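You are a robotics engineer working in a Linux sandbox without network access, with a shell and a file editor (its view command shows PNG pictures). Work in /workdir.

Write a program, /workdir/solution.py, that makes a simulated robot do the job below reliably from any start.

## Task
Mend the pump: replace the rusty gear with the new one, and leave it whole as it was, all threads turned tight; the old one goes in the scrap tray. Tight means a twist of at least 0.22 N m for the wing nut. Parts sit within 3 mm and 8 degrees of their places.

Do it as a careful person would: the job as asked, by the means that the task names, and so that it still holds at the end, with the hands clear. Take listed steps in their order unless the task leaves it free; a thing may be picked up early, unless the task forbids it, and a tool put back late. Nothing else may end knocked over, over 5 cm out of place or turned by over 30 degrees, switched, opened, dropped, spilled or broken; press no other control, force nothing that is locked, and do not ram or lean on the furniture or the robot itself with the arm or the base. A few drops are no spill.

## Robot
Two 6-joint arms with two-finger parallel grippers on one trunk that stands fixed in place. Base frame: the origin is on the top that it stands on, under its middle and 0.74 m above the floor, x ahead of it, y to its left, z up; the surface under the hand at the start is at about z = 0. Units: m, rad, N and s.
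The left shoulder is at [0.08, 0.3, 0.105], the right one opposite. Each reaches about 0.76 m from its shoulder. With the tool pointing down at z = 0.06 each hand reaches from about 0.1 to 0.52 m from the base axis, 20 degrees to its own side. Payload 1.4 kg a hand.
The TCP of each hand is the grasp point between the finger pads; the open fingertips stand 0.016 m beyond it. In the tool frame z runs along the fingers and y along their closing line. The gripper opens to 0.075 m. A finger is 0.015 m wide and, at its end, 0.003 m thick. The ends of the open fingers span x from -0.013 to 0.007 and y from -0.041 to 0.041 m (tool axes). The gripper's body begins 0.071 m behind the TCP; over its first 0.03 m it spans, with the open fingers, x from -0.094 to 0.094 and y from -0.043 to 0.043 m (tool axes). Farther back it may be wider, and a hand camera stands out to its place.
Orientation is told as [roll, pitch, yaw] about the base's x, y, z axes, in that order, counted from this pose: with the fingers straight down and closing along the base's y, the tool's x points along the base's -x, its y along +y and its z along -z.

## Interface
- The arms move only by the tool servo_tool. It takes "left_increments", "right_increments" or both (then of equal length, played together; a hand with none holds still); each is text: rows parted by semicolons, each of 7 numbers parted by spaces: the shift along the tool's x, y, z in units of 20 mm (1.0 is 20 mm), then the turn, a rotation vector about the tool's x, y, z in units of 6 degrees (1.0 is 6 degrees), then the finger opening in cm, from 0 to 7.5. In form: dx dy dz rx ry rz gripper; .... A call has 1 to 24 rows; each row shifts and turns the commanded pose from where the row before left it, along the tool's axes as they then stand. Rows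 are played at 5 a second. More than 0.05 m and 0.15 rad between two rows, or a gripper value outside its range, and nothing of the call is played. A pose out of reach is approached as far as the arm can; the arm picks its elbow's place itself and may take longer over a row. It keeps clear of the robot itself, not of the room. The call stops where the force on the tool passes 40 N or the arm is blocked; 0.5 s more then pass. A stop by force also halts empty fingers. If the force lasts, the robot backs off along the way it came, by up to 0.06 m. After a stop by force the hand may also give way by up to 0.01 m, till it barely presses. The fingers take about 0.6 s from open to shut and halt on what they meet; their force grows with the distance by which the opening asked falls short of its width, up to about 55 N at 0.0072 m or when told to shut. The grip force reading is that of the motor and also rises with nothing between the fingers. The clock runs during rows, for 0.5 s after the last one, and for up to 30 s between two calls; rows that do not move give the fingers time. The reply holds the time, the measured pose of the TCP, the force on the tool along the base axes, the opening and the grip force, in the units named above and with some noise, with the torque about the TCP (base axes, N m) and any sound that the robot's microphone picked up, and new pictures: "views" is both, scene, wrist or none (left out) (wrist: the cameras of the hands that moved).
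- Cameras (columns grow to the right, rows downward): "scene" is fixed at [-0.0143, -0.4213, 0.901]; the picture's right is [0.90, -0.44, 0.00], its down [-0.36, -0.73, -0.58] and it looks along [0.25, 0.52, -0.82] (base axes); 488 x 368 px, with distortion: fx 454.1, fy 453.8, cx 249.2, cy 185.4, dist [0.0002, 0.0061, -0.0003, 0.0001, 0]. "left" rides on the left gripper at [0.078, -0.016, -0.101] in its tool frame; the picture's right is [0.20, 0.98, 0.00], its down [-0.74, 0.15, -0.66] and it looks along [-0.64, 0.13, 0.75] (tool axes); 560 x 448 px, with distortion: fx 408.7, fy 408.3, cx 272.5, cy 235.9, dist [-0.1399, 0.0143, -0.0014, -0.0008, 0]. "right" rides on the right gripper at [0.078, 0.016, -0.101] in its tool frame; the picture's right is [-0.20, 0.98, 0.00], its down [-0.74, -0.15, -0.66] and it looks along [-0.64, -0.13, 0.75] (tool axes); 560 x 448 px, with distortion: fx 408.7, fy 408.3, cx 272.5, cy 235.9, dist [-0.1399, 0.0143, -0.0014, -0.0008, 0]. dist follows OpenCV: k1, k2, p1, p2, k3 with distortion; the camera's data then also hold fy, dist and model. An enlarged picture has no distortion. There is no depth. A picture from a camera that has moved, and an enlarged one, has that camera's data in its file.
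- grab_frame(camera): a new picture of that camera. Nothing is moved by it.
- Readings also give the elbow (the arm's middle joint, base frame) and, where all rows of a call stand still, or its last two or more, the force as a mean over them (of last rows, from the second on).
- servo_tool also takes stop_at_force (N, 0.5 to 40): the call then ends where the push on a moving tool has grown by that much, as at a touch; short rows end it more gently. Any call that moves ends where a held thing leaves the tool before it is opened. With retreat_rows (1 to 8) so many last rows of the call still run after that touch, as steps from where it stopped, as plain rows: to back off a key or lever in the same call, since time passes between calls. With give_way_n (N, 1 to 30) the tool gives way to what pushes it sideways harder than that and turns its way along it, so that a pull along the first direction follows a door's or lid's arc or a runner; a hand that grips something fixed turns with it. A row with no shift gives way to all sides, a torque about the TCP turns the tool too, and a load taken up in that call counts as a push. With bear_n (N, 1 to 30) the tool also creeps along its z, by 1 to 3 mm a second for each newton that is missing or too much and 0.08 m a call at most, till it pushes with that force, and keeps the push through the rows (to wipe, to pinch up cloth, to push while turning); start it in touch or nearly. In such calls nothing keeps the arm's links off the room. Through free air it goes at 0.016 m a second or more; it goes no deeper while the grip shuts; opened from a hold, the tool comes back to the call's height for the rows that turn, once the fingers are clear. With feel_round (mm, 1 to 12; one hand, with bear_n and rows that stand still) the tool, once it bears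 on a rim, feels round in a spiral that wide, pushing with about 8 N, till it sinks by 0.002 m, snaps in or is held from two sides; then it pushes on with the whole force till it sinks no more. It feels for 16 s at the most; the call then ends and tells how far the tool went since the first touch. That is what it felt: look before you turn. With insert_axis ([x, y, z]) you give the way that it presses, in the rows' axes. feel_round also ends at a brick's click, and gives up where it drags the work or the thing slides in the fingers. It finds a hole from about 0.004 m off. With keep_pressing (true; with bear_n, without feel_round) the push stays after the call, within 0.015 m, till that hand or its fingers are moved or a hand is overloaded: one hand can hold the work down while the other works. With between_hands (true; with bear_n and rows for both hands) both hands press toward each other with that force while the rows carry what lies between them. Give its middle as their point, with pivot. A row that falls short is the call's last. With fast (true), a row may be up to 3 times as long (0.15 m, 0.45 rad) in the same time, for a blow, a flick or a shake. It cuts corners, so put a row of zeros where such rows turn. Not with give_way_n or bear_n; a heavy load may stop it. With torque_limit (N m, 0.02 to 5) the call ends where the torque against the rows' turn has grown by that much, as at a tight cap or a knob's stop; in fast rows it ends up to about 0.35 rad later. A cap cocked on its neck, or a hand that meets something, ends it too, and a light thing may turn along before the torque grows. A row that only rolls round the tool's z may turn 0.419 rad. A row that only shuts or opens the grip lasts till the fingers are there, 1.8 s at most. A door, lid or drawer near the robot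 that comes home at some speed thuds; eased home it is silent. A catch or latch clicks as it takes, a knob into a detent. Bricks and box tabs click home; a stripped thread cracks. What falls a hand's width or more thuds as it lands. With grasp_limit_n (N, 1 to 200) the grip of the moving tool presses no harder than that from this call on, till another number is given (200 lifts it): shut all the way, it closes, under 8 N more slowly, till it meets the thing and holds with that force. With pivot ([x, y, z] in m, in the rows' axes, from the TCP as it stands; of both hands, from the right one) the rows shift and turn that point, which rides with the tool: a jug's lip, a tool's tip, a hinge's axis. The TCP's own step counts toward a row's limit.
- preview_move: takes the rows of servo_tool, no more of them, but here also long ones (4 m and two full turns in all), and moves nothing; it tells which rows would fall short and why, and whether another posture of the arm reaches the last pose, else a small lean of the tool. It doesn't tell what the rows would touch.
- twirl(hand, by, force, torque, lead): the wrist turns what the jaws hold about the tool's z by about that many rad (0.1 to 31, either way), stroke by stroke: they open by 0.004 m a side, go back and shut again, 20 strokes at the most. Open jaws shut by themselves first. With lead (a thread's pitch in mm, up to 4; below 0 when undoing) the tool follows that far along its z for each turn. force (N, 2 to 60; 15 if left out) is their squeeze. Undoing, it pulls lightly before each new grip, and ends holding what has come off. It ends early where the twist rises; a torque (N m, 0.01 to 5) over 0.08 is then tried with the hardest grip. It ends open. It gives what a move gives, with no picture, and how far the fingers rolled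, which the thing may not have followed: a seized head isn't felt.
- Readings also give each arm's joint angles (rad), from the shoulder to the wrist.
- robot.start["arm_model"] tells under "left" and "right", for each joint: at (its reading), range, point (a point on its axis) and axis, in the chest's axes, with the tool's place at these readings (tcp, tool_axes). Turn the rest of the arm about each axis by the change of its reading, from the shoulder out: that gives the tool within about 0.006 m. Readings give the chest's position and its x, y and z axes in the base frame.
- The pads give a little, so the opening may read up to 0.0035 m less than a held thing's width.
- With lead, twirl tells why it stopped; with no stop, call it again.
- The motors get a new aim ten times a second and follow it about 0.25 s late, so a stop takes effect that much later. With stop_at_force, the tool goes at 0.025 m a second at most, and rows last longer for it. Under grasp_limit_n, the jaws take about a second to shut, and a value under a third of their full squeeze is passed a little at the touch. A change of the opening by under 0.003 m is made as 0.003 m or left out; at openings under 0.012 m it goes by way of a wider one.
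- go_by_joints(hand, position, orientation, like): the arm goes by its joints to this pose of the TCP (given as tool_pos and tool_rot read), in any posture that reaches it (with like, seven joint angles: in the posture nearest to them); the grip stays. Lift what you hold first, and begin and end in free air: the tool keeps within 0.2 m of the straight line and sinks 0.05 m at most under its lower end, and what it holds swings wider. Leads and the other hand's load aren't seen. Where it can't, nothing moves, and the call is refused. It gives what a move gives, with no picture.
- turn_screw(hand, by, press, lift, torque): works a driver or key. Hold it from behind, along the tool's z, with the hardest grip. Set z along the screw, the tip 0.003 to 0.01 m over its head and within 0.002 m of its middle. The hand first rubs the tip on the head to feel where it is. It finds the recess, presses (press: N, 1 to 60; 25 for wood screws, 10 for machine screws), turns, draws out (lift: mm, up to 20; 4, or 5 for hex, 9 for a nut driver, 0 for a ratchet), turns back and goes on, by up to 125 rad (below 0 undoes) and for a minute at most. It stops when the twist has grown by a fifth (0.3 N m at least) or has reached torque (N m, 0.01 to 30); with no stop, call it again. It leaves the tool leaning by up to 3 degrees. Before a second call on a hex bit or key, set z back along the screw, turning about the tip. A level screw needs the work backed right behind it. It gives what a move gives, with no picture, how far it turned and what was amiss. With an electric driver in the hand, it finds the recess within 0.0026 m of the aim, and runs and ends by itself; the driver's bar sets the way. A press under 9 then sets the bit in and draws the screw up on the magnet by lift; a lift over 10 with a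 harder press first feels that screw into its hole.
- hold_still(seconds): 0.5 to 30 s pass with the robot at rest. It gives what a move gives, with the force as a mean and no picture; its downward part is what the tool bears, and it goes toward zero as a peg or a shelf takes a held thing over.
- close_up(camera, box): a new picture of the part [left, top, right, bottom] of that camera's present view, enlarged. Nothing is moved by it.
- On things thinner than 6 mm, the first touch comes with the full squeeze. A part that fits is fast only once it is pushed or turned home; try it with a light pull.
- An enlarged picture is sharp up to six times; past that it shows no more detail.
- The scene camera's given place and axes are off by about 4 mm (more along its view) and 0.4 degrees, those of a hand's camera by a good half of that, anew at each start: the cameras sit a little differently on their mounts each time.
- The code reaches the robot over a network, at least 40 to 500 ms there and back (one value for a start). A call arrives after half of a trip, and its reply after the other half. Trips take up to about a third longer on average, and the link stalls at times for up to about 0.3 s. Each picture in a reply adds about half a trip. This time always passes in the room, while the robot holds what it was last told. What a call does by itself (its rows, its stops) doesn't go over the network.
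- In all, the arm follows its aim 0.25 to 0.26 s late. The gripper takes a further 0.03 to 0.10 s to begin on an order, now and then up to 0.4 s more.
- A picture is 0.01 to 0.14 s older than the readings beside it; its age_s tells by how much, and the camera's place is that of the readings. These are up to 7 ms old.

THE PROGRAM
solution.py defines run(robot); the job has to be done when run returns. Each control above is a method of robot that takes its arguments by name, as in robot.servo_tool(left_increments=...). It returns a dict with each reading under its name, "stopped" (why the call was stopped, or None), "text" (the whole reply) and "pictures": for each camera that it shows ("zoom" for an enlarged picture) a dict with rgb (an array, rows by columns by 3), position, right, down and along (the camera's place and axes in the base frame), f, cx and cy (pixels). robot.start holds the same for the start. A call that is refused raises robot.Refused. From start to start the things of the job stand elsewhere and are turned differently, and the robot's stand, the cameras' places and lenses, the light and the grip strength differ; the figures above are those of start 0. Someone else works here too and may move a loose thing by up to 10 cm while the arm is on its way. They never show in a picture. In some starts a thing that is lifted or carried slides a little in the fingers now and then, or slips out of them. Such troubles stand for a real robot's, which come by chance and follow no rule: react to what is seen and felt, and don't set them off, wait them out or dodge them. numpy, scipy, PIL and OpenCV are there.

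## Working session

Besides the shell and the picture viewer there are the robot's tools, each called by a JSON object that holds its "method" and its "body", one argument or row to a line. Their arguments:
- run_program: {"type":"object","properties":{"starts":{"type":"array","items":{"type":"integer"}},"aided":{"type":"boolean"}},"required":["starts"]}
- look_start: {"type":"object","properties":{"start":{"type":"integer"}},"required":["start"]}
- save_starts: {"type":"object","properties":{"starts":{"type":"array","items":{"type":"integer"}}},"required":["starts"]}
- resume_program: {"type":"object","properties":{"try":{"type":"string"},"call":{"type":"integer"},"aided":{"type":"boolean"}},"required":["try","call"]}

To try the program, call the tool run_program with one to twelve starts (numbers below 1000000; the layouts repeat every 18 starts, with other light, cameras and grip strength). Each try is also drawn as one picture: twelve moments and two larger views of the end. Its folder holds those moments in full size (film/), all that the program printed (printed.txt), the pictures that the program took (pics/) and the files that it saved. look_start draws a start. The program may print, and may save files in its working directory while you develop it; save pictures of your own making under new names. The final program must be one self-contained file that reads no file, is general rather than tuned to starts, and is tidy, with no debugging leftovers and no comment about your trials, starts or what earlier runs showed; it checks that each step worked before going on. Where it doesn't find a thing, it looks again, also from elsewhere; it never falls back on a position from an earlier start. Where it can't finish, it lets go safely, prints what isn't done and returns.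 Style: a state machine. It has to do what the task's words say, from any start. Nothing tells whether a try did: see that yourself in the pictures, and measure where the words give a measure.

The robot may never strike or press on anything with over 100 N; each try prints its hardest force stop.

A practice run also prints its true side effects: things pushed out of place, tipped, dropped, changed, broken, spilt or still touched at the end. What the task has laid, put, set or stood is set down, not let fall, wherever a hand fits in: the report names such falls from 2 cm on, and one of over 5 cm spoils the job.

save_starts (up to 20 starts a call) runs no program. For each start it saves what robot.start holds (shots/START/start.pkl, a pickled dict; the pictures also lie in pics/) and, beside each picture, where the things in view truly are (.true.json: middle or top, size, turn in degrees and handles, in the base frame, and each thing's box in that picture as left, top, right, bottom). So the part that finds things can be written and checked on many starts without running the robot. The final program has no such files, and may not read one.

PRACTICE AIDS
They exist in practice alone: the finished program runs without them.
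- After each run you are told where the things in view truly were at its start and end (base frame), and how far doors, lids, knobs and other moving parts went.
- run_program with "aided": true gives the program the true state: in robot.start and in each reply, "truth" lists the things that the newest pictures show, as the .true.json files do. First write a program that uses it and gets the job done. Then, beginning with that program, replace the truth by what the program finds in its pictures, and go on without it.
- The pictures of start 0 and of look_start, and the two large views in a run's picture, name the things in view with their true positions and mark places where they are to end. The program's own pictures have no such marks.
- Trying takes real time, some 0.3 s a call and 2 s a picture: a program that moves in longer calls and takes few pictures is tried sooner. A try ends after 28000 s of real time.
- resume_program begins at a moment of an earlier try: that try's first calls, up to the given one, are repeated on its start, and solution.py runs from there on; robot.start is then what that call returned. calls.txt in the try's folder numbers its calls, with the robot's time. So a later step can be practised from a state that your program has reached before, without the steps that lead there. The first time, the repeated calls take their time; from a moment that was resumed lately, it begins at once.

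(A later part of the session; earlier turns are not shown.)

```bash
cd /workdir; cat src/f_things.py; cat src/e_hand.py
```

```text
# ---------------------------------------------------------------- finding things

CELL = 2.5 * MM
GRID = np.stack(np.meshgrid(np.arange(-0.2, 0.75, CELL), np.arange(-0.7, 0.7, CELL), [0.0], indexing='ij'), -1)[:, :, 0]

SIGHTS = np.array([about_z(137.5 * DEG * i) @ (np.sqrt(1 - z * z), 0, z) for i, z in enumerate(np.linspace(0.996, -0.996, 240))])


def cells(points):
    index = np.round((np.asarray(points)[..., :2] - GRID[0, 0, :2]) / CELL).astype(int)
    return np.clip(index[..., 0], 0, GRID.shape[0] - 1), np.clip(index[..., 1], 0, GRID.shape[1] - 1)


def near(point, radius):
    """Which cells lie within a radius of a point, seen from above."""
    return np.linalg.norm(GRID[..., :2] - point[:2], axis=-1) < radius


def grown(grid, margin):
    size = 2 * max(round(margin / CELL), 1) + 1
    return cv2.dilate(grid.astype(np.float32), cv2.getStructuringElement(cv2.MORPH_ELLIPSE, (size, size)))


def depth_in(mask):
    """How far each cell lies within a mask."""
    return cv2.distanceTransform(mask.astype(np.uint8), cv2.DIST_L2, 5) * CELL


def heights_of(bodies):
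    """How high these bodies stand over each cell."""
    heights, solids = np.zeros(GRID.shape[:2], np.float32), []
    for prism, pose in [(prism, pose) for model, pose in bodies for prism in model]:
        low, high = apply(pose, prism.low), apply(pose, prism.high)
        rings = np.linspace(low, high, int(norm((high - low).mean(0)[:2]) / (8 * MM)) + 2)
        solids += [np.vstack(pair) for pair in zip(rings, rings[1:])]
    for corners in sorted(solids, key=lambda corners: corners[:, 2].max()):
        outline = cv2.convexHull(np.stack(cells(corners)[::-1], -1).astype(np.int32))
        cv2.fillConvexPoly(heights, outline, float(corners[:, 2].max()))
    return heights


class Scan:
    """A picture at half size and without its colour cast, beside the distance and tones of what is known to be there."""

    def __init__(self, view, others):
        pixels = np.stack(np.meshgrid(np.arange(0, view.width, 2), np.arange(0, view.height, 2)), -1)
        distance, known, _ = cast(view, others, view.rays(pixels))
        self.view, self.tones, self.known = view, view.sample(pixels, 0.8), known.reshape(len(pixels), -1, 3)
        self.distance = np.where(view.shows(pixels), distance.reshape(len(pixels), -1), 0)
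        bright, green, warm = np.moveaxis(self.tones, -1, 0)
        table = self.tones[(np.abs(green - warm + 0.2) < 0.11) & (np.abs(warm) < 0.2) & (bright > 4.4)]
        self.tones -= np.median(table, 0) - tone(TABLE) if len(table) > 800 else 0
        bright, green, warm = np.moveaxis(self.tones - tone(TABLE), -1, 0)
        self.table = (green < 0.075) & (green > -0.2) & (np.abs(warm) < 0.13) & (green - warm < 0.085) & (bright > -1.1)

    def clues(self, colour):
        """For each pixel: from 1 where it has this colour and that is unexplained, to -1 where it has not."""
        unlike, unexplained = ((((self.tones - other) / (np.abs(other) * (0, 0.3, 0.3) + (0.75, 0.18, 0.18))) ** 2).sum(-1)
                               for other in (colour, self.known))
        unexplained = np.where(np.isinf(self.distance), np.where(self.table, -1, np.inf), unexplained - unlike)
        return np.clip(2 * np.exp(-unlike / 3) - 1, None, np.maximum(unexplained, -1))

    def read(self, layer, points):
        """What a layer of values for the pixels holds where these points show; 0 where they are hidden."""
        points = apply(inv(self.view.pose), points)
        u, v = np.moveaxis(np.round(self.view.pixels(points) / 2).astype(int), -1, 0)
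        index = np.clip(v, 0, len(layer) - 1), np.clip(u, 0, layer.shape[1] - 1)
        return layer[index] * (np.linalg.norm(points, axis=-1) < self.distance[index] + 3 * MM)


class Thing:
    """Something to be found in pictures. Its pose is None while it is not known where it is.

    looks: its colour from above, the size and height of that patch in mm, and the turn after which it looks alike.
    tumbles: the turns that lead to other ways in which it can rest.
    failures: the poses at which it was lost or missed since it was last put down.
    """

    def __init__(self, name, model, looks, tumbles=()):
        colour, size, level, self.period = looks
        self.name, self.model, self.colour, self.size, self.level = name, model, tone(colour), size * MM, level * MM
        self.shell = shell(model, 5 * MM)
        self.middle = (self.shell.min(0) + self.shell.max(0)) / 2
        self.rests = [np.eye(4), *map(self.standing, tumbles)]
        self.pose, self.failures = None, []

    def model_at(self, pose):
        return self.model

    def lose(self):
        self.failures.append(self.pose)
        self.pose = None

    def standing(self, R):
        """The pose in which, turned so, it touches the table with its middle over the origin."""
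        return frame(-(R @ self.middle) * (1, 1, 0) - UP * (self.shell @ R[2]).min(), R)

    def rest_at(self, pose):
        """Which of its rests a pose is most like."""
        return int(np.argmax([rest[2, :3] @ pose[2, :3] for rest in self.rests]))

    def resting(self, pose, floor=0.0):
        """The pose like this one in which it rests on a level floor."""
        rest = self.rests[self.rest_at(pose)]
        level = frame(UP * (floor + rest[2, 3]), swing(pose[:3, :3] @ rest[2, :3], UP) @ pose[:3, :3])
        return shifted(level, (apply(pose, self.middle) - apply(level, self.middle)) * (1, 1, 0))

    def shown_by(self, fit):
        return fit.score > 0.34 and fit.evidence > 14 and fit.edges >= 25 + min(self.size / MM * 0.85, 102)

    def spot(self, view, pose, others, span, turns=(0.0,), doubt=spread((6, 6, 1.5), (0.8, 0.8, 8))):
        """Fit it within span of this pose, and turned about the vertical by about one of the turns."""
        model, centre = self.model_at(pose), apply(pose, self.middle)
        tries = [slide(view, model, nudged(pose, np.r_[0, 0, 0, UP * angle], centre), span, others, self.middle, np.eye(3)[:2])
                 for angle in turns]
        fits = [refine(view, model, start, doubt, self.middle, others, (8, 5, 3, 2.5))
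                for start, _ in sorted(tries, key=lambda found: -found[1])[:2]]
        return max(fits, key=lambda fit: fit.score + fit.holds + self.shown_by(fit))

    def leads(self, scans, ground, likely, most=8):
        """Views and places where its colour shows in a patch of its size, the most telling first."""
        leads = []
        for scan in scans:
            like = scan.read(np.maximum(scan.clues(self.colour), 0), GRID + np.multiply.outer(ground + self.level, UP))
            like = cv2.resize(like.astype(np.float32), None, fx=0.5, fy=0.5, interpolation=cv2.INTER_AREA)
            close, wide = (cv2.GaussianBlur(like, (0, 0), share * self.size / CELL) for share in (0.15, 0.4))
            patches = cv2.resize(close - 2 * wide, ground.shape[::-1]) * likely
            for _ in range(most):
                peak = np.unravel_index(np.argmax(patches), patches.shape)
                leads.append((patches[peak], scan.view, GRID[peak] + UP * ground[peak]))
                patches[near(GRID[peak], 0.8 * self.size)] = 0
        return [(view, place) for strength, view, place in sorted(leads, key=lambda lead: -lead[0])[:most] if strength > 0.01]

    def follow(self, view, place, others, **options):
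        """Fits near the place of a lead, for each of its rests that is not upside down."""
        for rest in (rest for rest in self.rests if rest[2, 2] > -0.9):
            period = 2 * np.pi if lies(rest) else max(self.period, DEG)
            turns = np.arange(0, period - 1e-6, (18 if self.size < 30 * MM else 12) * DEG)
            pose = shifted(rest, place - apply(rest, self.middle) * (1, 1, 0))
            yield Thing.spot(self, view, pose, others, 0.3 * self.size + 8 * MM, turns, **options)

    def seek(self, views, others, likely=1.0, **options):
        """Its pose as these views show it, or None. The place that most edges speak for wins."""
        fits, best = [], None
        for view, place in self.leads([Scan(view, others) for view in views], heights_of(others), likely):
            fits += filter(self.shown_by, self.follow(view, place, others, **options))
            best = max(fits, key=lambda fit: fit.evidence + self.backing(fit, fits), default=None)
            if best and best.score > 0.42 and self.backing(best, fits) > 60:
                break
        return best and best.pose

    def backing(self, fit, fits):
        """The evidence of all those fits that agree with this one."""
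        return sum(other.evidence for other in fits
                   if norm((other.pose - fit.pose)[:3, 3]) < 12 * MM and norm((other.pose - fit.pose)[:3, 2]) < 0.3)


class Hold:
    """A way to grip a part, in mm: its thickness between the pads, the opening to get at it, the point between the
    pads, and how far the fingertips go beyond that. The fingers close along the y of axes.

    grounded: the fingertips are set on the table before they shut, to catch what lies flat on it.
    """

    def __init__(self, thickness, opening, point, depth=3.6, axes=np.eye(3), grounded=False):
        self.thickness, self.opening, self.grounded = thickness * MM, opening * MM, grounded
        self.place, self.touch = frame(np.multiply(point, MM), axes), np.array([0, 0, FINGER[0][0] - depth]) * MM
        self.shut = self.thickness - 7 * MM
        self.tips = np.array([(x * MM, y * self.opening / 2, FINGER[0][0] * MM) for x in (-6, 6) for y in (-1, 1)])

    def grip(self, spin, lean):
        """The tool's pose in the part's frame."""
        return self.place @ tool_pose((0, 0, 0), spin, lean) @ frame(-self.touch)

    def squared(self, grip):
        """A grip as it is once the pads have centred the part and lie flat on it."""
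        grip = inv(self.place) @ grip
        touch, closing = apply(grip, self.touch), unit(grip[:3, 1] * (1, 1, 0))
        return self.place @ nudged(grip, np.r_[-closing * (touch @ closing), turn_vector(swing(grip[:3, 1], closing))], touch)


class Part(Thing):
    """A part of the pump. Its place is 'pump' (on its seat), 'table' (loose anywhere), 'tray' or 'hand'.

    seat, in mm: x and z of its foot on the pump, the height at which it first meets the pump, and that at which it
    is clear of it. holds: the first is the one for fitting it. loose, lying: its model as it looks on the table,
    and tumbled. tip: how many degrees it may lean when it is stood up. sag: how far it pulls the arm down, in mm.
    foiled: the tool's poses with which it could not be taken since it was last moved.
    """

    def __init__(self, name, model, looks, seat, holds, tumbles=(), loose=None, lying=None, tip=0, sag=0):
        super().__init__(name, model, looks, tumbles)
        x, z, self.entry, self.clear = np.multiply(seat, MM)
        self.seat, self.holds, self.tip, self.sag = flat(x, 0, z), holds, tip * DEG, sag * MM
        self.loose, self.lying = loose or model, lying or loose or model
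        self.round = self.period < 1
        self.spins = self.period > 0 and np.ptp(self.shell[:, 0]) < 50 * MM
        self.place, self.foiled = 'pump', []

    def model_at(self, pose):
        return self.lying if lies(pose) else self.loose if self.place == 'table' else self.model

    def lose(self):
        super().lose()
        self.place = 'table'

    def silhouettes(self):
        """For each of SIGHTS, points from its middle that are spread evenly over its silhouette, and that one's area."""
        ticks, step = np.linspace(*np.array([-1, 1]) * np.linalg.norm(self.shell - self.middle, axis=1).max(), 56, retstep=True)
        fan, points, areas = unit(np.stack(np.meshgrid(ticks, ticks, [1.0]), -1).reshape(-1, 3)), [], []
        for sight in SIGHTS:
            rays = fan @ swing(UP, sight).T
            distance = np.min([prism.hit(self.middle - sight, rays)[0] for prism in self.model], 0)
            hits = np.random.default_rng(0).permutation(np.flatnonzero(distance < np.inf))
            points.append((rays * np.minimum(distance, 2)[:, None] - sight)[np.resize(hits, 90)])
            areas.append(len(hits) * step ** 2)
        return np.array(points), np.array(areas)

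    def sunk(self, ground, middles, turns):
        """How deep points all over it lie in the ground, for many places of its middle and turns."""
        points = (self.shell[::len(self.shell) // 150 + 1] - self.middle) @ turns.transpose(0, 2, 1) + middles[:, None]
        return ground[cells(points)] - points[..., 2]

    def merits(self, clues, ground, middles, turns):
        """How well its silhouettes cover the clues, less for sinking into the ground or floating over it."""
        (points, areas), sunk = self.silhouettes, self.sunk(ground, middles, turns)
        merits = -np.clip((sunk - 1.5 * MM) / (6 * MM), 0, 1).mean(1) - np.clip(-(sunk.max(1) + MM) / (25 * MM), 0, 1)
        for scan, layer in clues:
            ways = middles - scan.view.pose[:3, 3]
            sights = ((ways[:, None] @ turns)[:, 0] @ SIGHTS.T).argmax(1)
            shares = scan.read(layer, points[sights] @ turns.transpose(0, 2, 1) + middles[:, None]).mean(1)
            merits += shares * areas[sights] / areas.mean() * 0.25 ** 2 / np.maximum((ways ** 2).sum(1), 0.15 ** 2)
        return merits

    def guesses(self, clues, ground, place):
        """Poses near a place, at any slant, that match the clues: random ones, improved by ever smaller random steps."""
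        dice = np.random.default_rng(0)
        turns = Rotation.random(900, random_state=dice).as_matrix()
        turns[::2] = [about_z(dice.uniform(0, 2 * np.pi)) @ self.rests[i % len(self.rests)][:3, :3] for i in range(450)]
        middles = place + dice.normal(size=(900, 3)) * (0.15 * self.size + 3 * MM)
        middles[:, 2] += np.percentile(self.sunk(ground, middles, turns), 90, axis=1)
        brood = 1
        for count, size in zip(np.geomspace(50, 3, 16).astype(int), np.r_[np.geomspace(1, 0.15, 15), 0]):
            merits = self.merits(clues, ground, middles, turns).reshape(-1, brood)
            best = (merits.argmax(1) + brood * np.arange(len(merits)))[np.argsort(-merits.max(1))[:count]]
            brood = 24 if size else 1
            steps = dice.normal(size=(count * brood, 6)) * np.tile(np.linspace(0, size, brood), count)[:, None]
            middles = middles[best].repeat(brood, 0) + steps[:, :3] * (0.08 * self.size + 3 * MM)
            turns = Rotation.from_rotvec(0.4 * steps[:, 3:]).as_matrix() @ turns[best].repeat(brood, 0)
        flips = [np.eye(3), about_x(np.pi), about_y(np.pi), about_z(np.pi)][:1 + (len(self.rests) > 2) + 2 * (self.period > 4)]
        return [self.unspun(frame(middle - R @ flip @ self.middle, R @ flip)) for middle, R in zip(middles, turns) for flip in flips]

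    def unspun(self, pose):
        """Of all the poses that look like this one, that which is most like one of its rests."""
        twins = [pose @ flat(0, 0, 0, angle) for angle in np.arange(0, 2 * np.pi - 1e-6, self.period or 2 * DEG)]
< truncated lines 259-290 >
...es."""
        best = None if self.failures else super().seek(views, others, likely)
        if best is not None:
            return self.landed(best, heights_of(others))
        scans, ground = [Scan(view, others) for view in views], heights_of(others)
        clues, places, tried, most = [(scan, scan.clues(self.colour)) for scan in scans], [], [], 45

        def merit(pose):
            mirrors = self.model_at(pose)[0].mirrors
            return max(self.merits(clues, ground, apply(pose, [self.middle]), pose[None, :3, :3])[0], 0 if mirrors else -np.inf)

        for view, place in self.leads(scans, ground, likely, 14):
            if most > 200 or len(places) > 4 or any(norm(place - other) < 0.25 * self.size for other in places):
                continue
            places.append(place)
            slanting = self.guesses(clues, ground, place)
            level = [next(self.follow(view, place, others)).pose, *slanting]
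            for start in [self.landed(pose, ground) for pose in level] + slanting:
                if merit(start) > -0.5 and not any(self.apart(start, other) < 3 * MM for other in tried):
                    tried.append(start)
                    pose, evidence = self.confirm(start, scans, others)
                    evidence += 80 * merit(pose) - 70 * sum(self.apart(pose, other) < 10 * MM for other in self.failures)
                    if evidence > most:
                        best, most = pose, evidence
        return best

    def apart(self, pose, other):
        """How far it lies in one pose from where it would in another, whatever its turn about a round axis."""
        corners = self.middle + np.vstack([np.eye(3), -np.eye(3)]) * np.ptp(self.shell, axis=0) / 2 * (not self.round, not self.round, 1)
        return cdist(apply(pose, corners), apply(other, corners)).min(1).max() + 0.1 * self.size * (pose[:3, 2] @ other[:3, 2] < 0)

    def grips(self, pose, holds):
        """Holds and grips that come from above and close along a fairly level line, each with its kind."""
        base = pose[2, :3] if lies(pose) else UP
        bottom = min((self.shell @ base).min(), 0)
        leans = (0, 10, -10, 20, -20, 28, -28, 34, -34, 41, -41, 48, -48, 55, -55) if lies(pose) else (0, 3, 6, 9, 12, 16, 20, 25, -5, -10)
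        for hold in holds:
            up = base @ hold.place[:3, :3]
            spins = np.arange(0, 360, 15 if self.round and not lies(pose) else 180) * DEG
            for spin in spins + np.arctan2(up[1], up[0]) * (self.round and lies(pose)):
                ahead, aside, _ = up @ about_z(spin)
                for lean in leans if abs(aside) < (0.2 if hold.grounded else 0.55) else ():
                    grip = hold.grip(spin, lean * DEG - np.arctan2(ahead, up[2]))
                    rise = max(bottom + 3.2 * MM - (apply(grip, hold.tips) @ base).min(), 0)
                    yield (hold, lean, (self.round and not lies(pose)) or spin), hold, shifted(grip, base * rise)


WIDE, PADS, ROOM = 75 * MM, (0, 0, 11 * MM), 0.05


class Hand:
    """An arm with its gripper and camera. It takes and gives true poses, and learns what its readings are off by.

    errors holds six joint offsets, a shift of the base, a shift of the tool, and what is left at this posture.
    """
    LOCAL = spread(0.9, 0.3)

    def __init__(self, robot, side):
        self.robot, self.side = robot, side
        self.chain = Chain(robot.start, side)
        self.errors, self.read = np.zeros(18), None
        self.note(robot.start)
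        self.aim, self.trim, self.sag, self.opening = self.read, np.zeros(6), 0.0, min(self.width, WIDE)
        self.mount, self.mount_score = measure_mount(robot.start['pictures'][side], self.read, self.width)
        roots = np.diag(np.r_[np.multiply((1, 0.9, 0.7, 2.2, 1.7, 3), DEG), np.multiply((8, 8, 3, 1.3, 1, 1), MM), np.zeros(6)])
        roots[6:9, :6] = -self.slopes()[:3, :6] @ roots[:6, :6]
        self.doubt = roots @ roots.T
        self.doubt[12:, 12:] = self.LOCAL
        self.errors[8:10] = -2 * MM, -1.9 * MM

    def note(self, reply):
        def value(name):
            return np.array(reply[self.side + '_' + name])
        before = self.read
        self.read = frame(value('tool_pos'), Rotation.from_euler('xyz', value('tool_rot')).as_matrix() @ FINGERS_DOWN)
        self.angles = self.chain.solve(self.read)
        if self.angles is None:
            self.angles = value('joint angles')[self.chain.joints]
        self.width, self.force, self.torque = float(value('width')), value('force'), value('ft_torque')
        self.stopped, self.picture = reply.get('stopped'), reply.get('pictures', {}).get(self.side)
        self.touched = "on the row's line" in (self.stopped or '')
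        if before is not None:
            way = gap(before, self.read)
            kept = 0.9 * np.exp(-norm(way[:3]) / 0.15 - norm(way[3:]) / 1.5)
            self.errors[12:] *= kept
            self.doubt[12:] *= kept
            self.doubt[:, 12:] *= kept
            self.doubt[12:, 12:] += (1 - kept ** 2) * self.LOCAL

    def pose_at(self, angles):
        T = self.chain.forward(angles + self.errors[:6])[0]
        T = shifted(T, self.errors[6:9] + T[:3, :3] @ self.errors[9:12])
        return nudged(T, self.errors[12:], T[:3, 3])

    @property
    def pose(self):
        return self.pose_at(self.angles)

    @property
    def aimed(self):
        """The joint angles that the arm was last sent to."""
        angles = self.chain.solve(nudged(self.aim, -self.trim, self.aim[:3, 3]))
        return self.angles if angles is None else angles

    @property
    def goal(self):
        return self.pose_at(self.aimed)

    def angles_for(self, pose):
        T = nudged(pose, -self.errors[12:], pose[:3, 3])
        angles = self.chain.solve(shifted(T, -self.errors[6:9] - T[:3, :3] @ self.errors[9:12]))
        return None if angles is None else angles - self.errors[:6]

    def room(self, *poses):
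        """How far the joints stay from their ends at all these poses; below 0 if one is out of reach."""
        return min(self.chain.slack(self.angles_for(pose)) for pose in poses)

    def within_reach(self, pose, lean=28, inward=0.3, room=ROOM, pivot=PADS):
        """This pose or else one that leans outward, and then is drawn in, as little as will do; None if none does."""
        outward = unit((pose[:3, 3] - self.chain.base) * (1, 1, 0))
        changes = [(angle, inward and max(angle - 20, 0) * 5 * MM) for angle in range(lean)]
        for angle, drawn in changes + [(lean, drawn) for drawn in np.arange(0.04, inward, 0.012)]:
            other = nudged(pose, np.r_[-outward * drawn, np.cross(outward, UP) * angle * DEG], apply(pose, pivot))
            if self.room(other) >= room:
                return other
        return None

    def facing(self, point, yaw, distance):
        """A pose from which the camera has a point well in view, that far beyond the fingers."""
        ahead = np.array([-0.25, 0, 1]) * distance
        pose = tool_pose(point, yaw) @ frame(-ahead)
        eased = self.within_reach(pose, pivot=ahead)
        return pose if eased is None else eased

    def withdrawn(self, angles, height, reach=np.inf):
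        """This posture with the tool raised to at least that height and drawn in to at most that reach."""
        pose = self.pose_at(angles)
        out = (pose[:3, 3] - self.chain.base) * (1, 1, 0)
        shift = UP * max(height - pose[2, 3], 0) - unit(out) * max(norm(out) - reach, 0)
        other = self.within_reach(shifted(pose, shift)) if norm(shift) > 4 * MM else None
        return angles if other is None else self.angles_for(other)

    def posture(self, bearing, reach, height, roll, lean):
        """Joint angles from the tool's place round the arm's foot; the angles, in degrees, count outward."""
        bearing, roll = np.multiply((bearing, roll), np.sign(self.chain.base[1]) * DEG)
        R = about_z(bearing) @ about_y(-lean * DEG) @ about_z(roll) @ FINGERS_DOWN
        return self.chain.solve(frame(self.chain.base + about_z(bearing) @ (reach, 0, height), R))

    def slopes(self):
        """How the true pose changes with the errors."""
        T, jacobian, _ = self.chain.forward(self.angles + self.errors[:6])
        return np.hstack([jacobian, np.eye(6)[:, :3], np.vstack([T[:3, :3], np.zeros((3, 3))]), np.eye(6)])

    def snapshot(self):
        """The camera's present picture with the readings that go with it."""
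        if self.picture is None:
            self.picture = self.robot.grab_frame(camera=self.side)['pictures'][self.side]
        return self.picture, self.angles, self.width

    def view(self, snapshot=None):
        picture, angles, width = snapshot or self.snapshot()
        view, pose = View(picture), self.pose_at(angles)
        view.pose = pose @ self.mount
        view.hidden[int(0.83 * view.height):] = True
        hide(view, finger_model(width), pose, 4)
        return view

    def sight(self, model, pose, others=()):
        """Correct the errors by a look at something whose pose is known; tells whether it was seen."""
        view, slopes, here = self.view(), self.slopes(), self.pose
        doubt = slopes @ self.doubt @ slopes.T
        middle = np.mean([prism.middle for prism in model], 0)
        span = 3 * np.sqrt(np.trace(doubt[:3, :3]) + np.trace(doubt[3:, 3:]) * norm(apply(pose, middle) - here[:3, 3]) ** 2)
        start, _ = slide(view, model, pose, span + 3 * MM, others, middle)
        fit = refine(view, model, start, doubt, apply(inv(pose), here[:3, 3]), others, (12, 8, 5, 3, 2.5), pose)
        if fit.score < 0.38 or fit.edges < 60:
            return False
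        gain = self.doubt @ slopes.T @ np.linalg.inv(doubt)
        self.errors += gain @ gap(here, pose @ inv(fit.pose) @ here)
        self.doubt += gain @ (fit.doubt - doubt) @ gain.T
        return True

    def play(self, steps, look=False, **options):
        """Play steps of (joint angles, opening); None keeps either as it is. Tells why it stopped, if it did."""
        for first in range(0, len(steps), 24):
            aims, rows = [self.aim], []
            for angles, opening in steps[first:first + 24]:
                aim = aims[-1] if angles is None else self.chain.forward(angles)[0]
                aims.append(aim if angles is None else nudged(aim, self.trim, aim[:3, 3]))
                self.opening = self.opening if opening is None else float(np.clip(opening, 0, WIDE))
                move = inv(aims[-2]) @ aims[-1]
                rows.append(np.r_[move[:3, 3] / 0.02, turn_vector(move[:3, :3]) / (6 * DEG), self.opening * 100])
            options[self.side + '_increments'] = ';'.join(' '.join('%.5f' % value for value in row) for row in rows)
            if look and first + 24 >= len(steps):
                options['views'] = 'wrist'
            reply = self.robot.servo_tool(**options)
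            self.note(reply)
            self.aim = aims[-1]
            if self.touched:
                way = unit(aims[-1][:3, 3] - aims[0][:3, 3])
                self.aim = min(aims, key=lambda aim: norm(gap(aim, self.read) * (1, 1, 1, 0.1, 0.1, 0.1)))
                self.aim = shifted(self.aim, way * (way @ (self.read - self.aim)[:3, 3]))
            elif self.stopped or 'feel_round' in options or 'out of reach' in reply['text']:
                self.aim = self.read
            if self.stopped:
                break
        return self.stopped

    def steps(self, poses, opening=None):
        """Steps through these poses, each brought within the joints' ranges."""
        steps = []
        for pose in poses:
            eased = self.within_reach(pose, 10, 0, ROOM / 2)
            angles = self.angles_for(pose if eased is None else eased)
            if angles is not None:
                steps.append((np.clip(angles, self.chain.limits[:, 0] + 0.02, self.chain.limits[:, 1] - 0.02), opening))
        return steps

    def line(self, start, end, stride=25 * MM, angle=0.1):
        way = gap(start, end)
        count = int(np.ceil(max(norm(way[:3]) / stride, norm(way[3:]) / angle, 1)))
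        return [blend(start, end, (i + 1) / count) for i in range(count)]

    def sweep(self, start, end):
        """Joint angles for rows that go evenly from one posture to another."""
        count = 1
        while True:
            way = np.linspace(start, end, count + 1)
            poses = [self.chain.forward(angles)[0] for angles in way]
            moves = np.array([gap(a, b) for a, b in zip(poses, poses[1:])])
            excess = max(np.linalg.norm(moves[:, :3], axis=1).max() / 0.032, np.linalg.norm(moves[:, 3:], axis=1).max() / 0.12)
            if excess <= 1:
                return list(way[1:])
            count = int(count * excess) + 1

    def move(self, pose, opening=None, stride=25 * MM, **options):
        return self.play(self.steps(self.line(self.goal, pose, stride), opening), **options)

    def settle(self, pose, within=0.8 * MM, tries=3):
        """In free air: go to a pose close by, and aim off for what the soft joints leave undone."""
        for _ in range(tries):
            miss = gap(self.pose, pose)
            if norm(miss[:3]) < within and norm(miss[3:]) < within / 0.08:
                break
            goal = self.goal
            self.trim = self.trim + gap(self.pose, goal)
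            self.play(self.steps(self.line(goal, pose)))

    def press(self, pose, force):
        """Go straight toward a pose till something is in the way; tells how far short of it the tool stays.

        The joints' friction feels like a touch too, so a touch counts only if a harder push gains nothing.
        """
        way, short = unit((pose - self.pose)[:3, 3]), np.inf
        for push in force + np.array([0, 4, 4, 5, 6, 7]):
            self.move(pose, stride=2.5 * MM, stop_at_force=float(push))
            before, short = short, way @ (pose - self.pose)[:3, 3]
            if not self.touched or before - short < 1.2 * MM:
                break
        return short

    def relax(self):
        """Stop pushing down."""
        if self.goal[2, 3] < self.pose[2, 3]:
            self.move(shifted(self.goal, UP * (self.pose - self.goal)[2, 3]))

    def bear(self, sag):
        """Allow for a load that pulls the arm down by so much, and bends it in a way not yet seen."""
        self.doubt[12:, 12:] += self.LOCAL * abs(sag - self.sag) / (5 * MM)
        self.trim, self.sag = self.trim + np.r_[UP * (sag - self.sag), 0, 0, 0], sag

    def regain(self):
        """In free air: if the arm stands far from its aim or its goal, take where it stands for the aim."""
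        miss = gap(self.read, self.aim)
        if norm(miss[:3]) > 12 * MM or norm(miss[3:]) > 2 * DEG or norm(gap(self.pose, self.goal)[:3]) > 9 * MM:
            self.aim, self.trim = self.read, np.r_[UP * self.sag, 0, 0, 0]

    def grip(self, opening, rows=2, **options):
        return self.play([(None, opening)] * rows, **options)
```

```bash
cd /workdir; cat dev/lab3.py; cat dev/dbg.py; cat dev/lg.py
```

```text
RNG=[None]; LEFT={}; TIMES={'new gear':2,'wing nut':2,'washer':1,'cover':1}
def lab_steps(s):
    B=s.bench
    if not LEFT: LEFT.update({p:TIMES[p.name] for p in (B.new,B.nuts[1],B.nuts[0],B.washers[1],B.washers[0],B.cover)}); LEFT[B.washers[0]]=0
    return [(p,'table') for p,n in LEFT.items() if n>=0][:1]
Job.steps_left=lab_steps
def lab_carry(s):
    part,move,hand,B=s.part,s.move,s.hand,s.bench
    if RNG[0] is None: RNG[0]=np.random.default_rng(int(abs(s.robot.start['left_force'][0])*1e3+abs(s.robot.start['right_force'][1])*1e5+abs(s.robot.start['left_tool_pos'][2])*1e7))
    rng=RNG[0]; small=part in B.nuts+B.washers
    if lies(part.pose) or move.hold is not part.holds[0] or LEFT.get(part,-1)<0 or s.steps_left()[0][0] is not part: return _carry(s)
    LEFT[part]-=1; log('LAB',part.name,'in hand, left',LEFT[part]); s.in_a_row=0; s.setbacks[part]=0; part.failures=[]; part.foiled=[]
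    if LEFT[part]<0: return _carry(s)
    relief=B.relief(); close=rng.uniform()<0.5
    for k in range(300):
        x,y=rng.uniform(-1,1,2)*((.13,.09) if close and k<150 else (.22,.2)); at=apply(B.pump.pose,(x,y,0))
        if at[0]<0.13 or norm(at[:2]-B.tray.pose[:2,3])<0.12: continue
        tilt=rng.uniform(25,40)*rng.choice([-1,1])*DEG if part is not B.cover else rng.uniform(-20,20)*DEG
        z=rng.uniform(25,70)*MM if small else rng.uniform(8,20)*MM if part is B.new else rng.uniform(115,125)*MM
        if small and close: z=rng.uniform(40,125)*MM
        if part is B.cover and abs(y)>0.045 or part is B.cover and abs(x)>0.07: continue
        tool=tool_pose(at+UP*(z+move.grip[2,3]),hand.chain.bearing(at)+rng.uniform(-80,80)*DEG,tilt); P=tool@inv(move.grip)
        if hand.room(tool)>0.08 and relief.clearance(np.vstack([apply(P,part.shell),apply(tool,hand_shell(move.hold.opening))]))>=4*MM: break
    else: LEFT[part]+=1; return _carry(s)
    s.travel(hand,tool); log('DROP',part.name,mmd(apply(inv(B.pump.pose),P[:3,3])))
    hand.grip(move.hold.opening,5); hand.grip(move.hold.opening-4*MM,2)
    s.check(); return s.carry
_carry=Job.carry
Job.carry=lab_carry
_weigh=Job.weigh
def lab_weigh(s,e):
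    nxt=_weigh(s,e)
    if s.in_a_row>7 and not s.holding and s.part in LEFT and s.part.place!='pump':
        log('LAB',s.part.name,'GIVEN UP'); LEFT[s.part]=-1; s.in_a_row=0; s.given_up=False
        if s.part.pose is None: s.part.pose=flat(-.15,0,-.2)
    return nxt
Job.weigh=lab_weigh


import pickle, builtins, time, traceback
np.set_printoptions(precision=4, suppress=True, linewidth=170)
LOG=[]; _f=open('log.txt','w'); JOB=[None]; NCALL=[0]
def log(*a): builtins.print(*a,file=_f,flush=True)
def save(): pickle.dump(LOG,open('log.pkl','wb'))
def mmd(v): return '['+' '.join('%.1f'%x for x in np.asarray(v)*([1e3]*3+[1/DEG]*3)[:len(v)])+']'
def show(T): return '%s y%.1f t%.1f'%(mmd(T[:3,3]),yaw_of(T)/DEG,np.arccos(abs(T[2,2]).clip(0,1))/DEG)
class Spy:
    def __init__(s,robot): s.r=robot; s.start=robot.start; s.Refused=robot.Refused; s.last=robot.start; s.truth=robot.start.get('truth') or []; s.first={t['name']:t for t in s.truth}
    def __getattr__(s,name):
        def call(**kw):
            NCALL[0]+=1; r=getattr(s.r,name)(**kw); s.last=r
            if 'truth' in r:
                s.truth=r['truth']
                for t in s.truth: s.first.setdefault(t['name'],t)
            return r
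        return call
NAMES={'washer':'thick washer','cover':'pump cover'}
def truth_of(part):
    j=JOB[0]; R=j.robot; c=R.first.get('pump cover')
    if c is None or part is None or j.bench.pump.pose is None: return ''
    P=flat(*c['centre'][:2],0,c['yaw']*DEG); D=j.bench.pump.pose@inv(P)
    ts=[t for t in R.truth if t['name']==NAMES.get(part.name,part.name) or (part.name=='rusty gear' and t['name'] in('old gear','rusty gear','worn gear'))]
    ref=part.pose if part.pose is not None else (part.failures or [None])[-1]
    if not ts or ref is None: return ''
    m=apply(ref,part.middle); t=min(ts,key=lambda t:norm(apply(D,t['centre'])-m))
    dy=wrap(t['yaw']*DEG+yaw_of(D)-yaw_of(ref),part.period or 1e-9)/DEG
    return 'TRUE-est%s dy%.0f tilt%s/%.0f'%(mmd(apply(D,t['centre'])-m),dy,t['tilt'],tilt_of(ref)/DEG)
_play=Hand.play
def play(s,steps,look=False,**kw):
    o={k[:4]:v for k,v in kw.items() if k!='insert_axis'}; r=_play(s,steps,look,**kw); L=s.robot.last
    extra=[l for l in L['text'].split('\n') if not l.startswith(('t:','left_','right_','chest','left joints','right joints','stopped in','head pan'))]
    why=(r or '').replace('stopped in row ','@').replace('the force on the tool changed by as much as was asked','force').replace('(left hand): ','').replace('(right hand): ','').split('; the comm')[0]
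    log(' #%d %s t%.0f n%d'%(NCALL[0],s.side[0],L['t'],len(steps)),show(s.pose@frame(R=FINGERS_DOWN)),'lag'+mmd(gap(s.goal,s.pose)[:3]),'F%s Tz%.2f'%(mmd(s.force/1e3),s.torque[2]),'w%.1f/%.0f'%(s.width*1e3,s.opening*1e3),o or '',why[:120],*[e[:200] for e in extra])
    return r
Hand.play=play
_snap=Hand.snapshot
def snap(s):
    v=_snap(s); j=JOB[0]
    if not(LOG and LOG[-1].get('raw') is s.picture):
        if LOG: LOG[-1].pop('raw',None)
        p=dict(s.picture); p['rgb']=cv2.imencode('.png',p['rgb'])[1]
        LOG.append(dict(call=NCALL[0],side=s.side,raw=s.picture,picture=p,pose=s.pose,read=s.read,width=s.width,mount=s.mount,truth=s.robot.truth,state=j.state,
            things=[(t.pose,getattr(t,'place',None)) for t in (j.bench.pump,j.bench.tray,*j.bench.parts)],part=j.bench.parts.index(j.part) if j.part else None,fits=[]))
    return v
Hand.snapshot=snap
_refine=refine; LAST=[]
def refine(*a,**k):
    f=_refine(*a,**k); LAST.append(f); del LAST[:-6]; return f
def fs(f): return '%.2f/%d'%(f.score,f.edges)
_sight=Hand.sight
def sight(s,*a,**k):
    T=s.pose; ok=_sight(s,*a,**k); LOG[-1]['pose']=s.pose; log('    sight',ok,fs(LAST[-1]),mmd(gap(T,s.pose))); return ok
Hand.sight=sight
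QUIET=[0]
def wrapspot(_spot):
    def spot(s,view,pose,*a,**k):
        QUIET[0]+=1; f=_spot(s,view,pose,*a,**k); QUIET[0]-=1
        if not QUIET[0]: log('    spot',s.name,fs(f),mmd(gap(pose,f.pose))); LOG and LOG[-1]['fits'].append((s.name,f.pose))
        return f
    return spot
Thing.spot=wrapspot(Thing.spot); Part.spot=wrapspot(Part.spot)
_sop=Bench.spot_on_pump
def sop(s,part,view):
    f=_sop(s,part,view); log('    onpump',part.name,fs(f),mmd(gap(s.seat(part),f.pose))); LOG[-1]['fits'].append((part.name,f.pose)); return f
Bench.spot_on_pump=sop
def wrapseek(_seek):
    def seek(s,*a,**k):
        QUIET[0]=1; t=time.process_time(); p=_seek(s,*a,**k); QUIET[0]=0; log('    seek',s.name,None if p is None else show(p)+' T%.0f'%(tilt_of(p)/DEG),'%.1fs'%(time.process_time()-t)); return p
    return seek
Thing.seek=wrapseek(Thing.seek); Part.seek=wrapseek(Part.seek)
_rih=Job.regard_in_hand
def rih(s):
    g=s.move.grip; _rih(s); log('    inhand',fs(max(LAST[-5 if s.part.spins else -3:-2],key=lambda f:f.score)),fs(max(LAST[-2:],key=lambda f:f.score)),mmd(gap(inv(g),inv(s.move.grip))),truth_of(s.part)); LOG[-1]['fits'].append((s.part.name,s.part.pose))
Job.regard_in_hand=rih
class Dumper(pickle.Pickler):
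    def reducer_override(s,o):
        n=type(o).__name__
        if isinstance(o,Spy): return (int,())
        if n in('Job','Hand','Chain','Bench','Thing','Part','Hold','Move','Prism','Relief','View','Fit'):
            return (eval,('object.__new__(__import__("builtins").CLASSES["%s"])'%n,),{k:(None if k=='picture' else v) for k,v in o.__dict__.items() if k!='silhouettes'})
        return NotImplemented
import gzip
NDUMP=[0]
def dump(j):
    NDUMP[0]+=1
    if NDUMP[0]<30:
        with gzip.open('job%d.pkl.gz'%NCALL[0],'wb',1) as f: Dumper(f).dump(j)
def traced(name):
    f=getattr(Job,name)
    def g(s,*a):
        s.state=name; name=='weigh' and dump(s); log(name.upper(),s.part.name if s.part else '',s.move.place if s.move else '',truth_of(s.part),*a); return f(s,*a)
    setattr(Job,name,g)
for _n in 'survey choose search shove approach take unscrew lift carry set_down insert start_thread tighten release recover abandon finish report weigh'.split(): traced(_n)
def run(robot):
    j=Job.__new__(Job); JOB[0]=j; j.state='init'
    try:
        j.__init__(Spy(robot)); j.run()
    except Exception:
        log(traceback.format_exc()); builtins.print(traceback.format_exc()[-600:])
    finally:
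        if LOG: LOG[-1].pop('raw',None)
        if hasattr(j,'bench'): LOG.append(dict(free=np.packbits(j.bench.free),first=j.robot.first))
        save(); log('cpu',time.process_time())
import sys,re,glob
# lg.py RUN [start-regex] [nlines] [v] : compact log; without v, plain moves are dropped
d=sorted(glob.glob('/workdir/runs/'+sys.argv[1]))[-1]
L=open(d+'/log.txt').read().split('\n')
pat=sys.argv[2] if len(sys.argv)>2 else '.'; n=int(sys.argv[3]) if len(sys.argv)>3 else 60; v=len(sys.argv)>4
i=next((i for i,l in enumerate(L) if re.search(pat,l)),len(L)); out=[]
for l in L[i:]:
    l=re.sub(r'(-?\d+)\.0\b',r'\1',l); l=re.sub(r"[{}':]|False|True ",'',l); l=re.sub(' +',' ',l).replace('TRUE-est','E').replace('-0 ','0 ').replace('-0]','0]').rstrip()
    if l.startswith(' #'):
        if v: out.append(l)
        elif not re.search(r'w[\d.]+/\d+( fast( True)?| stop [\d.]+( @\d+ force)?| torq [\d.]+)*$',l): out.append(l)
    elif l.startswith(' ') and out: out[-1]+=' |'+l[1:]
    else: out.append(l)
print('\n'.join(x[:330] for x in out[:n]))
```

```bash
cd /workdir; cat tmp/pl3.py; cat tmp/nh3.py; cat tmp/fs2.py; nproc
```

```text
exec(open('/workdir/tmp/pl.py').read().split("if __name__")[0])
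N=[0]; _leg=Route.leg
def leg(s,a,b): N[0]+=1; return _leg(s,a,b)
Route.leg=leg
def put(h,q): h.angles=q; h.aim=h.read=h.chain.forward(q)[0]
def go(B,h,pose,pts,name,out,stats):
    e=h.within_reach(pose); R=Route(h,B.relief(),pts); N[0]=0; t=time.process_time(); k0=R.kept(h.aimed); end=h.angles_for(e); way=R.rows(end)
    if way is None: out.append('NOWAY '+name)
    else:
        ks=''.join('012345'[np.searchsorted(Relief.MARGINS,R.kept(q),'right')] for q in way); stats.append((time.process_time()-t,len(way)))
        if '0' in ks or '1' in ks[3:-4] or len(ks)>70: out.append(name+':'+ks)
    put(h,end)
for k in [int(a) for a in sys.argv[1:]] or range(18):
    B,tt=layout(k); out=[]; stats=[]; t0=time.time()
    for h in B.hands: put(h,h.posture(*PARKED))
    for part,place in [(B.new,'pump')]*(k==2)+[(p,'table') for p in B.stack[::-1]]+[(B.old,'tray'),(B.new,'pump')]+[(p,'pump') for p in B.stack]:
        for n in range(4):
            m=B.plan(part,place); nm=part.name[:5]+'>'+place[:2]
            if m is None: out.append('!!!%s NONE'%part.name); break
            h=m.hand; o=[x for x in B.hands if x is not h][0]
            if norm(o.aimed-o.posture(*PARKED))>.15: go(B,o,o.pose_at(o.posture(*PARKED)),hand_shell(.05),'park',out,stats)
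            for hh in [.03] if part.place=='pump' else [.085,.03]: go(B,h,shifted(part.pose@m.grip,UP*hh),hand_shell(round(m.hold.opening+.002,3)),nm+' app',out,stats)
            put(h,h.angles_for(h.within_reach(B.way_out(m,part.pose,part.place)[-1]))); was=lies(part.pose); part.place='hand'
            pts=np.vstack([hand_shell(round(m.hold.thickness+.001,3)),apply(inv(m.grip),part.shell)])
            if not B.aim(m,B.relief(part)): out.append('!!!AIM '+nm); break
            go(B,h,B.way_out(m,m.goal,m.place)[-1],pts,nm+' carry',out,stats)
            part.pose,part.place=m.goal,m.place
            put(h,h.angles_for(h.within_reach(shifted(m.goal@m.grip,UP*.03))))
            if m.place!=place: out.append(nm+'*')
            if m.place==place or (was and not lies(part.pose)): break
    print(k,'%.0fs'%(time.time()-t0),'route %.0fs max %.1f rows %d'%(np.sum(stats,0)[0],np.max(stats,0)[0],np.sum(stats,0)[1]),' | '.join(out),flush=True)
exec(open('/workdir/dev/dv.py').read())
def fresh(j):
    B=Bench(j.hands); O=j.bench; B.free=O.free; B.mesh=O.mesh
    for a,b in zip((B.pump,B.tray,B.leaflet,*B.parts),(O.pump,O.tray,O.leaflet,*O.parts)):
        a.pose=b.pose
        if hasattr(b,'place'): a.place=b.place
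    return B,B.parts[O.parts.index(j.part)]
def tell(B,p,place='pump'):
    t=time.time(); m=B.plan(p,place); t1=time.time(); s=B.plan_shove(p)
    print('  plan',m and (m.hand.side,p.holds.index(m.hold),m.place,round(tilt_of(m.goal)/DEG),show(m.goal)),'%.1fs'%(t1-t),'shove',s and (s[0].side,show(s[1]),round(heading(s[1])/DEG),round(180-tilt_of(s[1])/DEG),(s[2]*1e3).round()),'%.1fs'%(time.time()-t1))
    return m,s
if __name__=='__main__':
  for s,c in ((139,301),(140,204),(140,223),(141,453),(143,371),(144,305),(146,351)):
    B,p=fresh(job_of('020_start%d'%s,c))
    print(s,c,p.name,(show(p.pose),round(tilt_of(p.pose)/DEG)))
    for k in range(4):
        m,sh=tell(B,p,'tray' if p is B.old else 'pump')
        if m or not sh: break
        p.pose=shifted(p.pose,sh[2]-unit(sh[2])*6*MM)
exec(open('/workdir/dev/dv.py').read())
for s,c in ((155,435),(156,476),(152,530)):
    j=job_of('021_start%d'%s,c); B=j.bench; nut=j.part; r=B.relief(nut); print(s,show(nut.pose),[h.chain.base for h in j.hands])
    print([(round(c,2),m.hand.side,k) for k,(c,m) in enumerate(B.picks(nut,nut.holds[:1],r))][:8])
2
```

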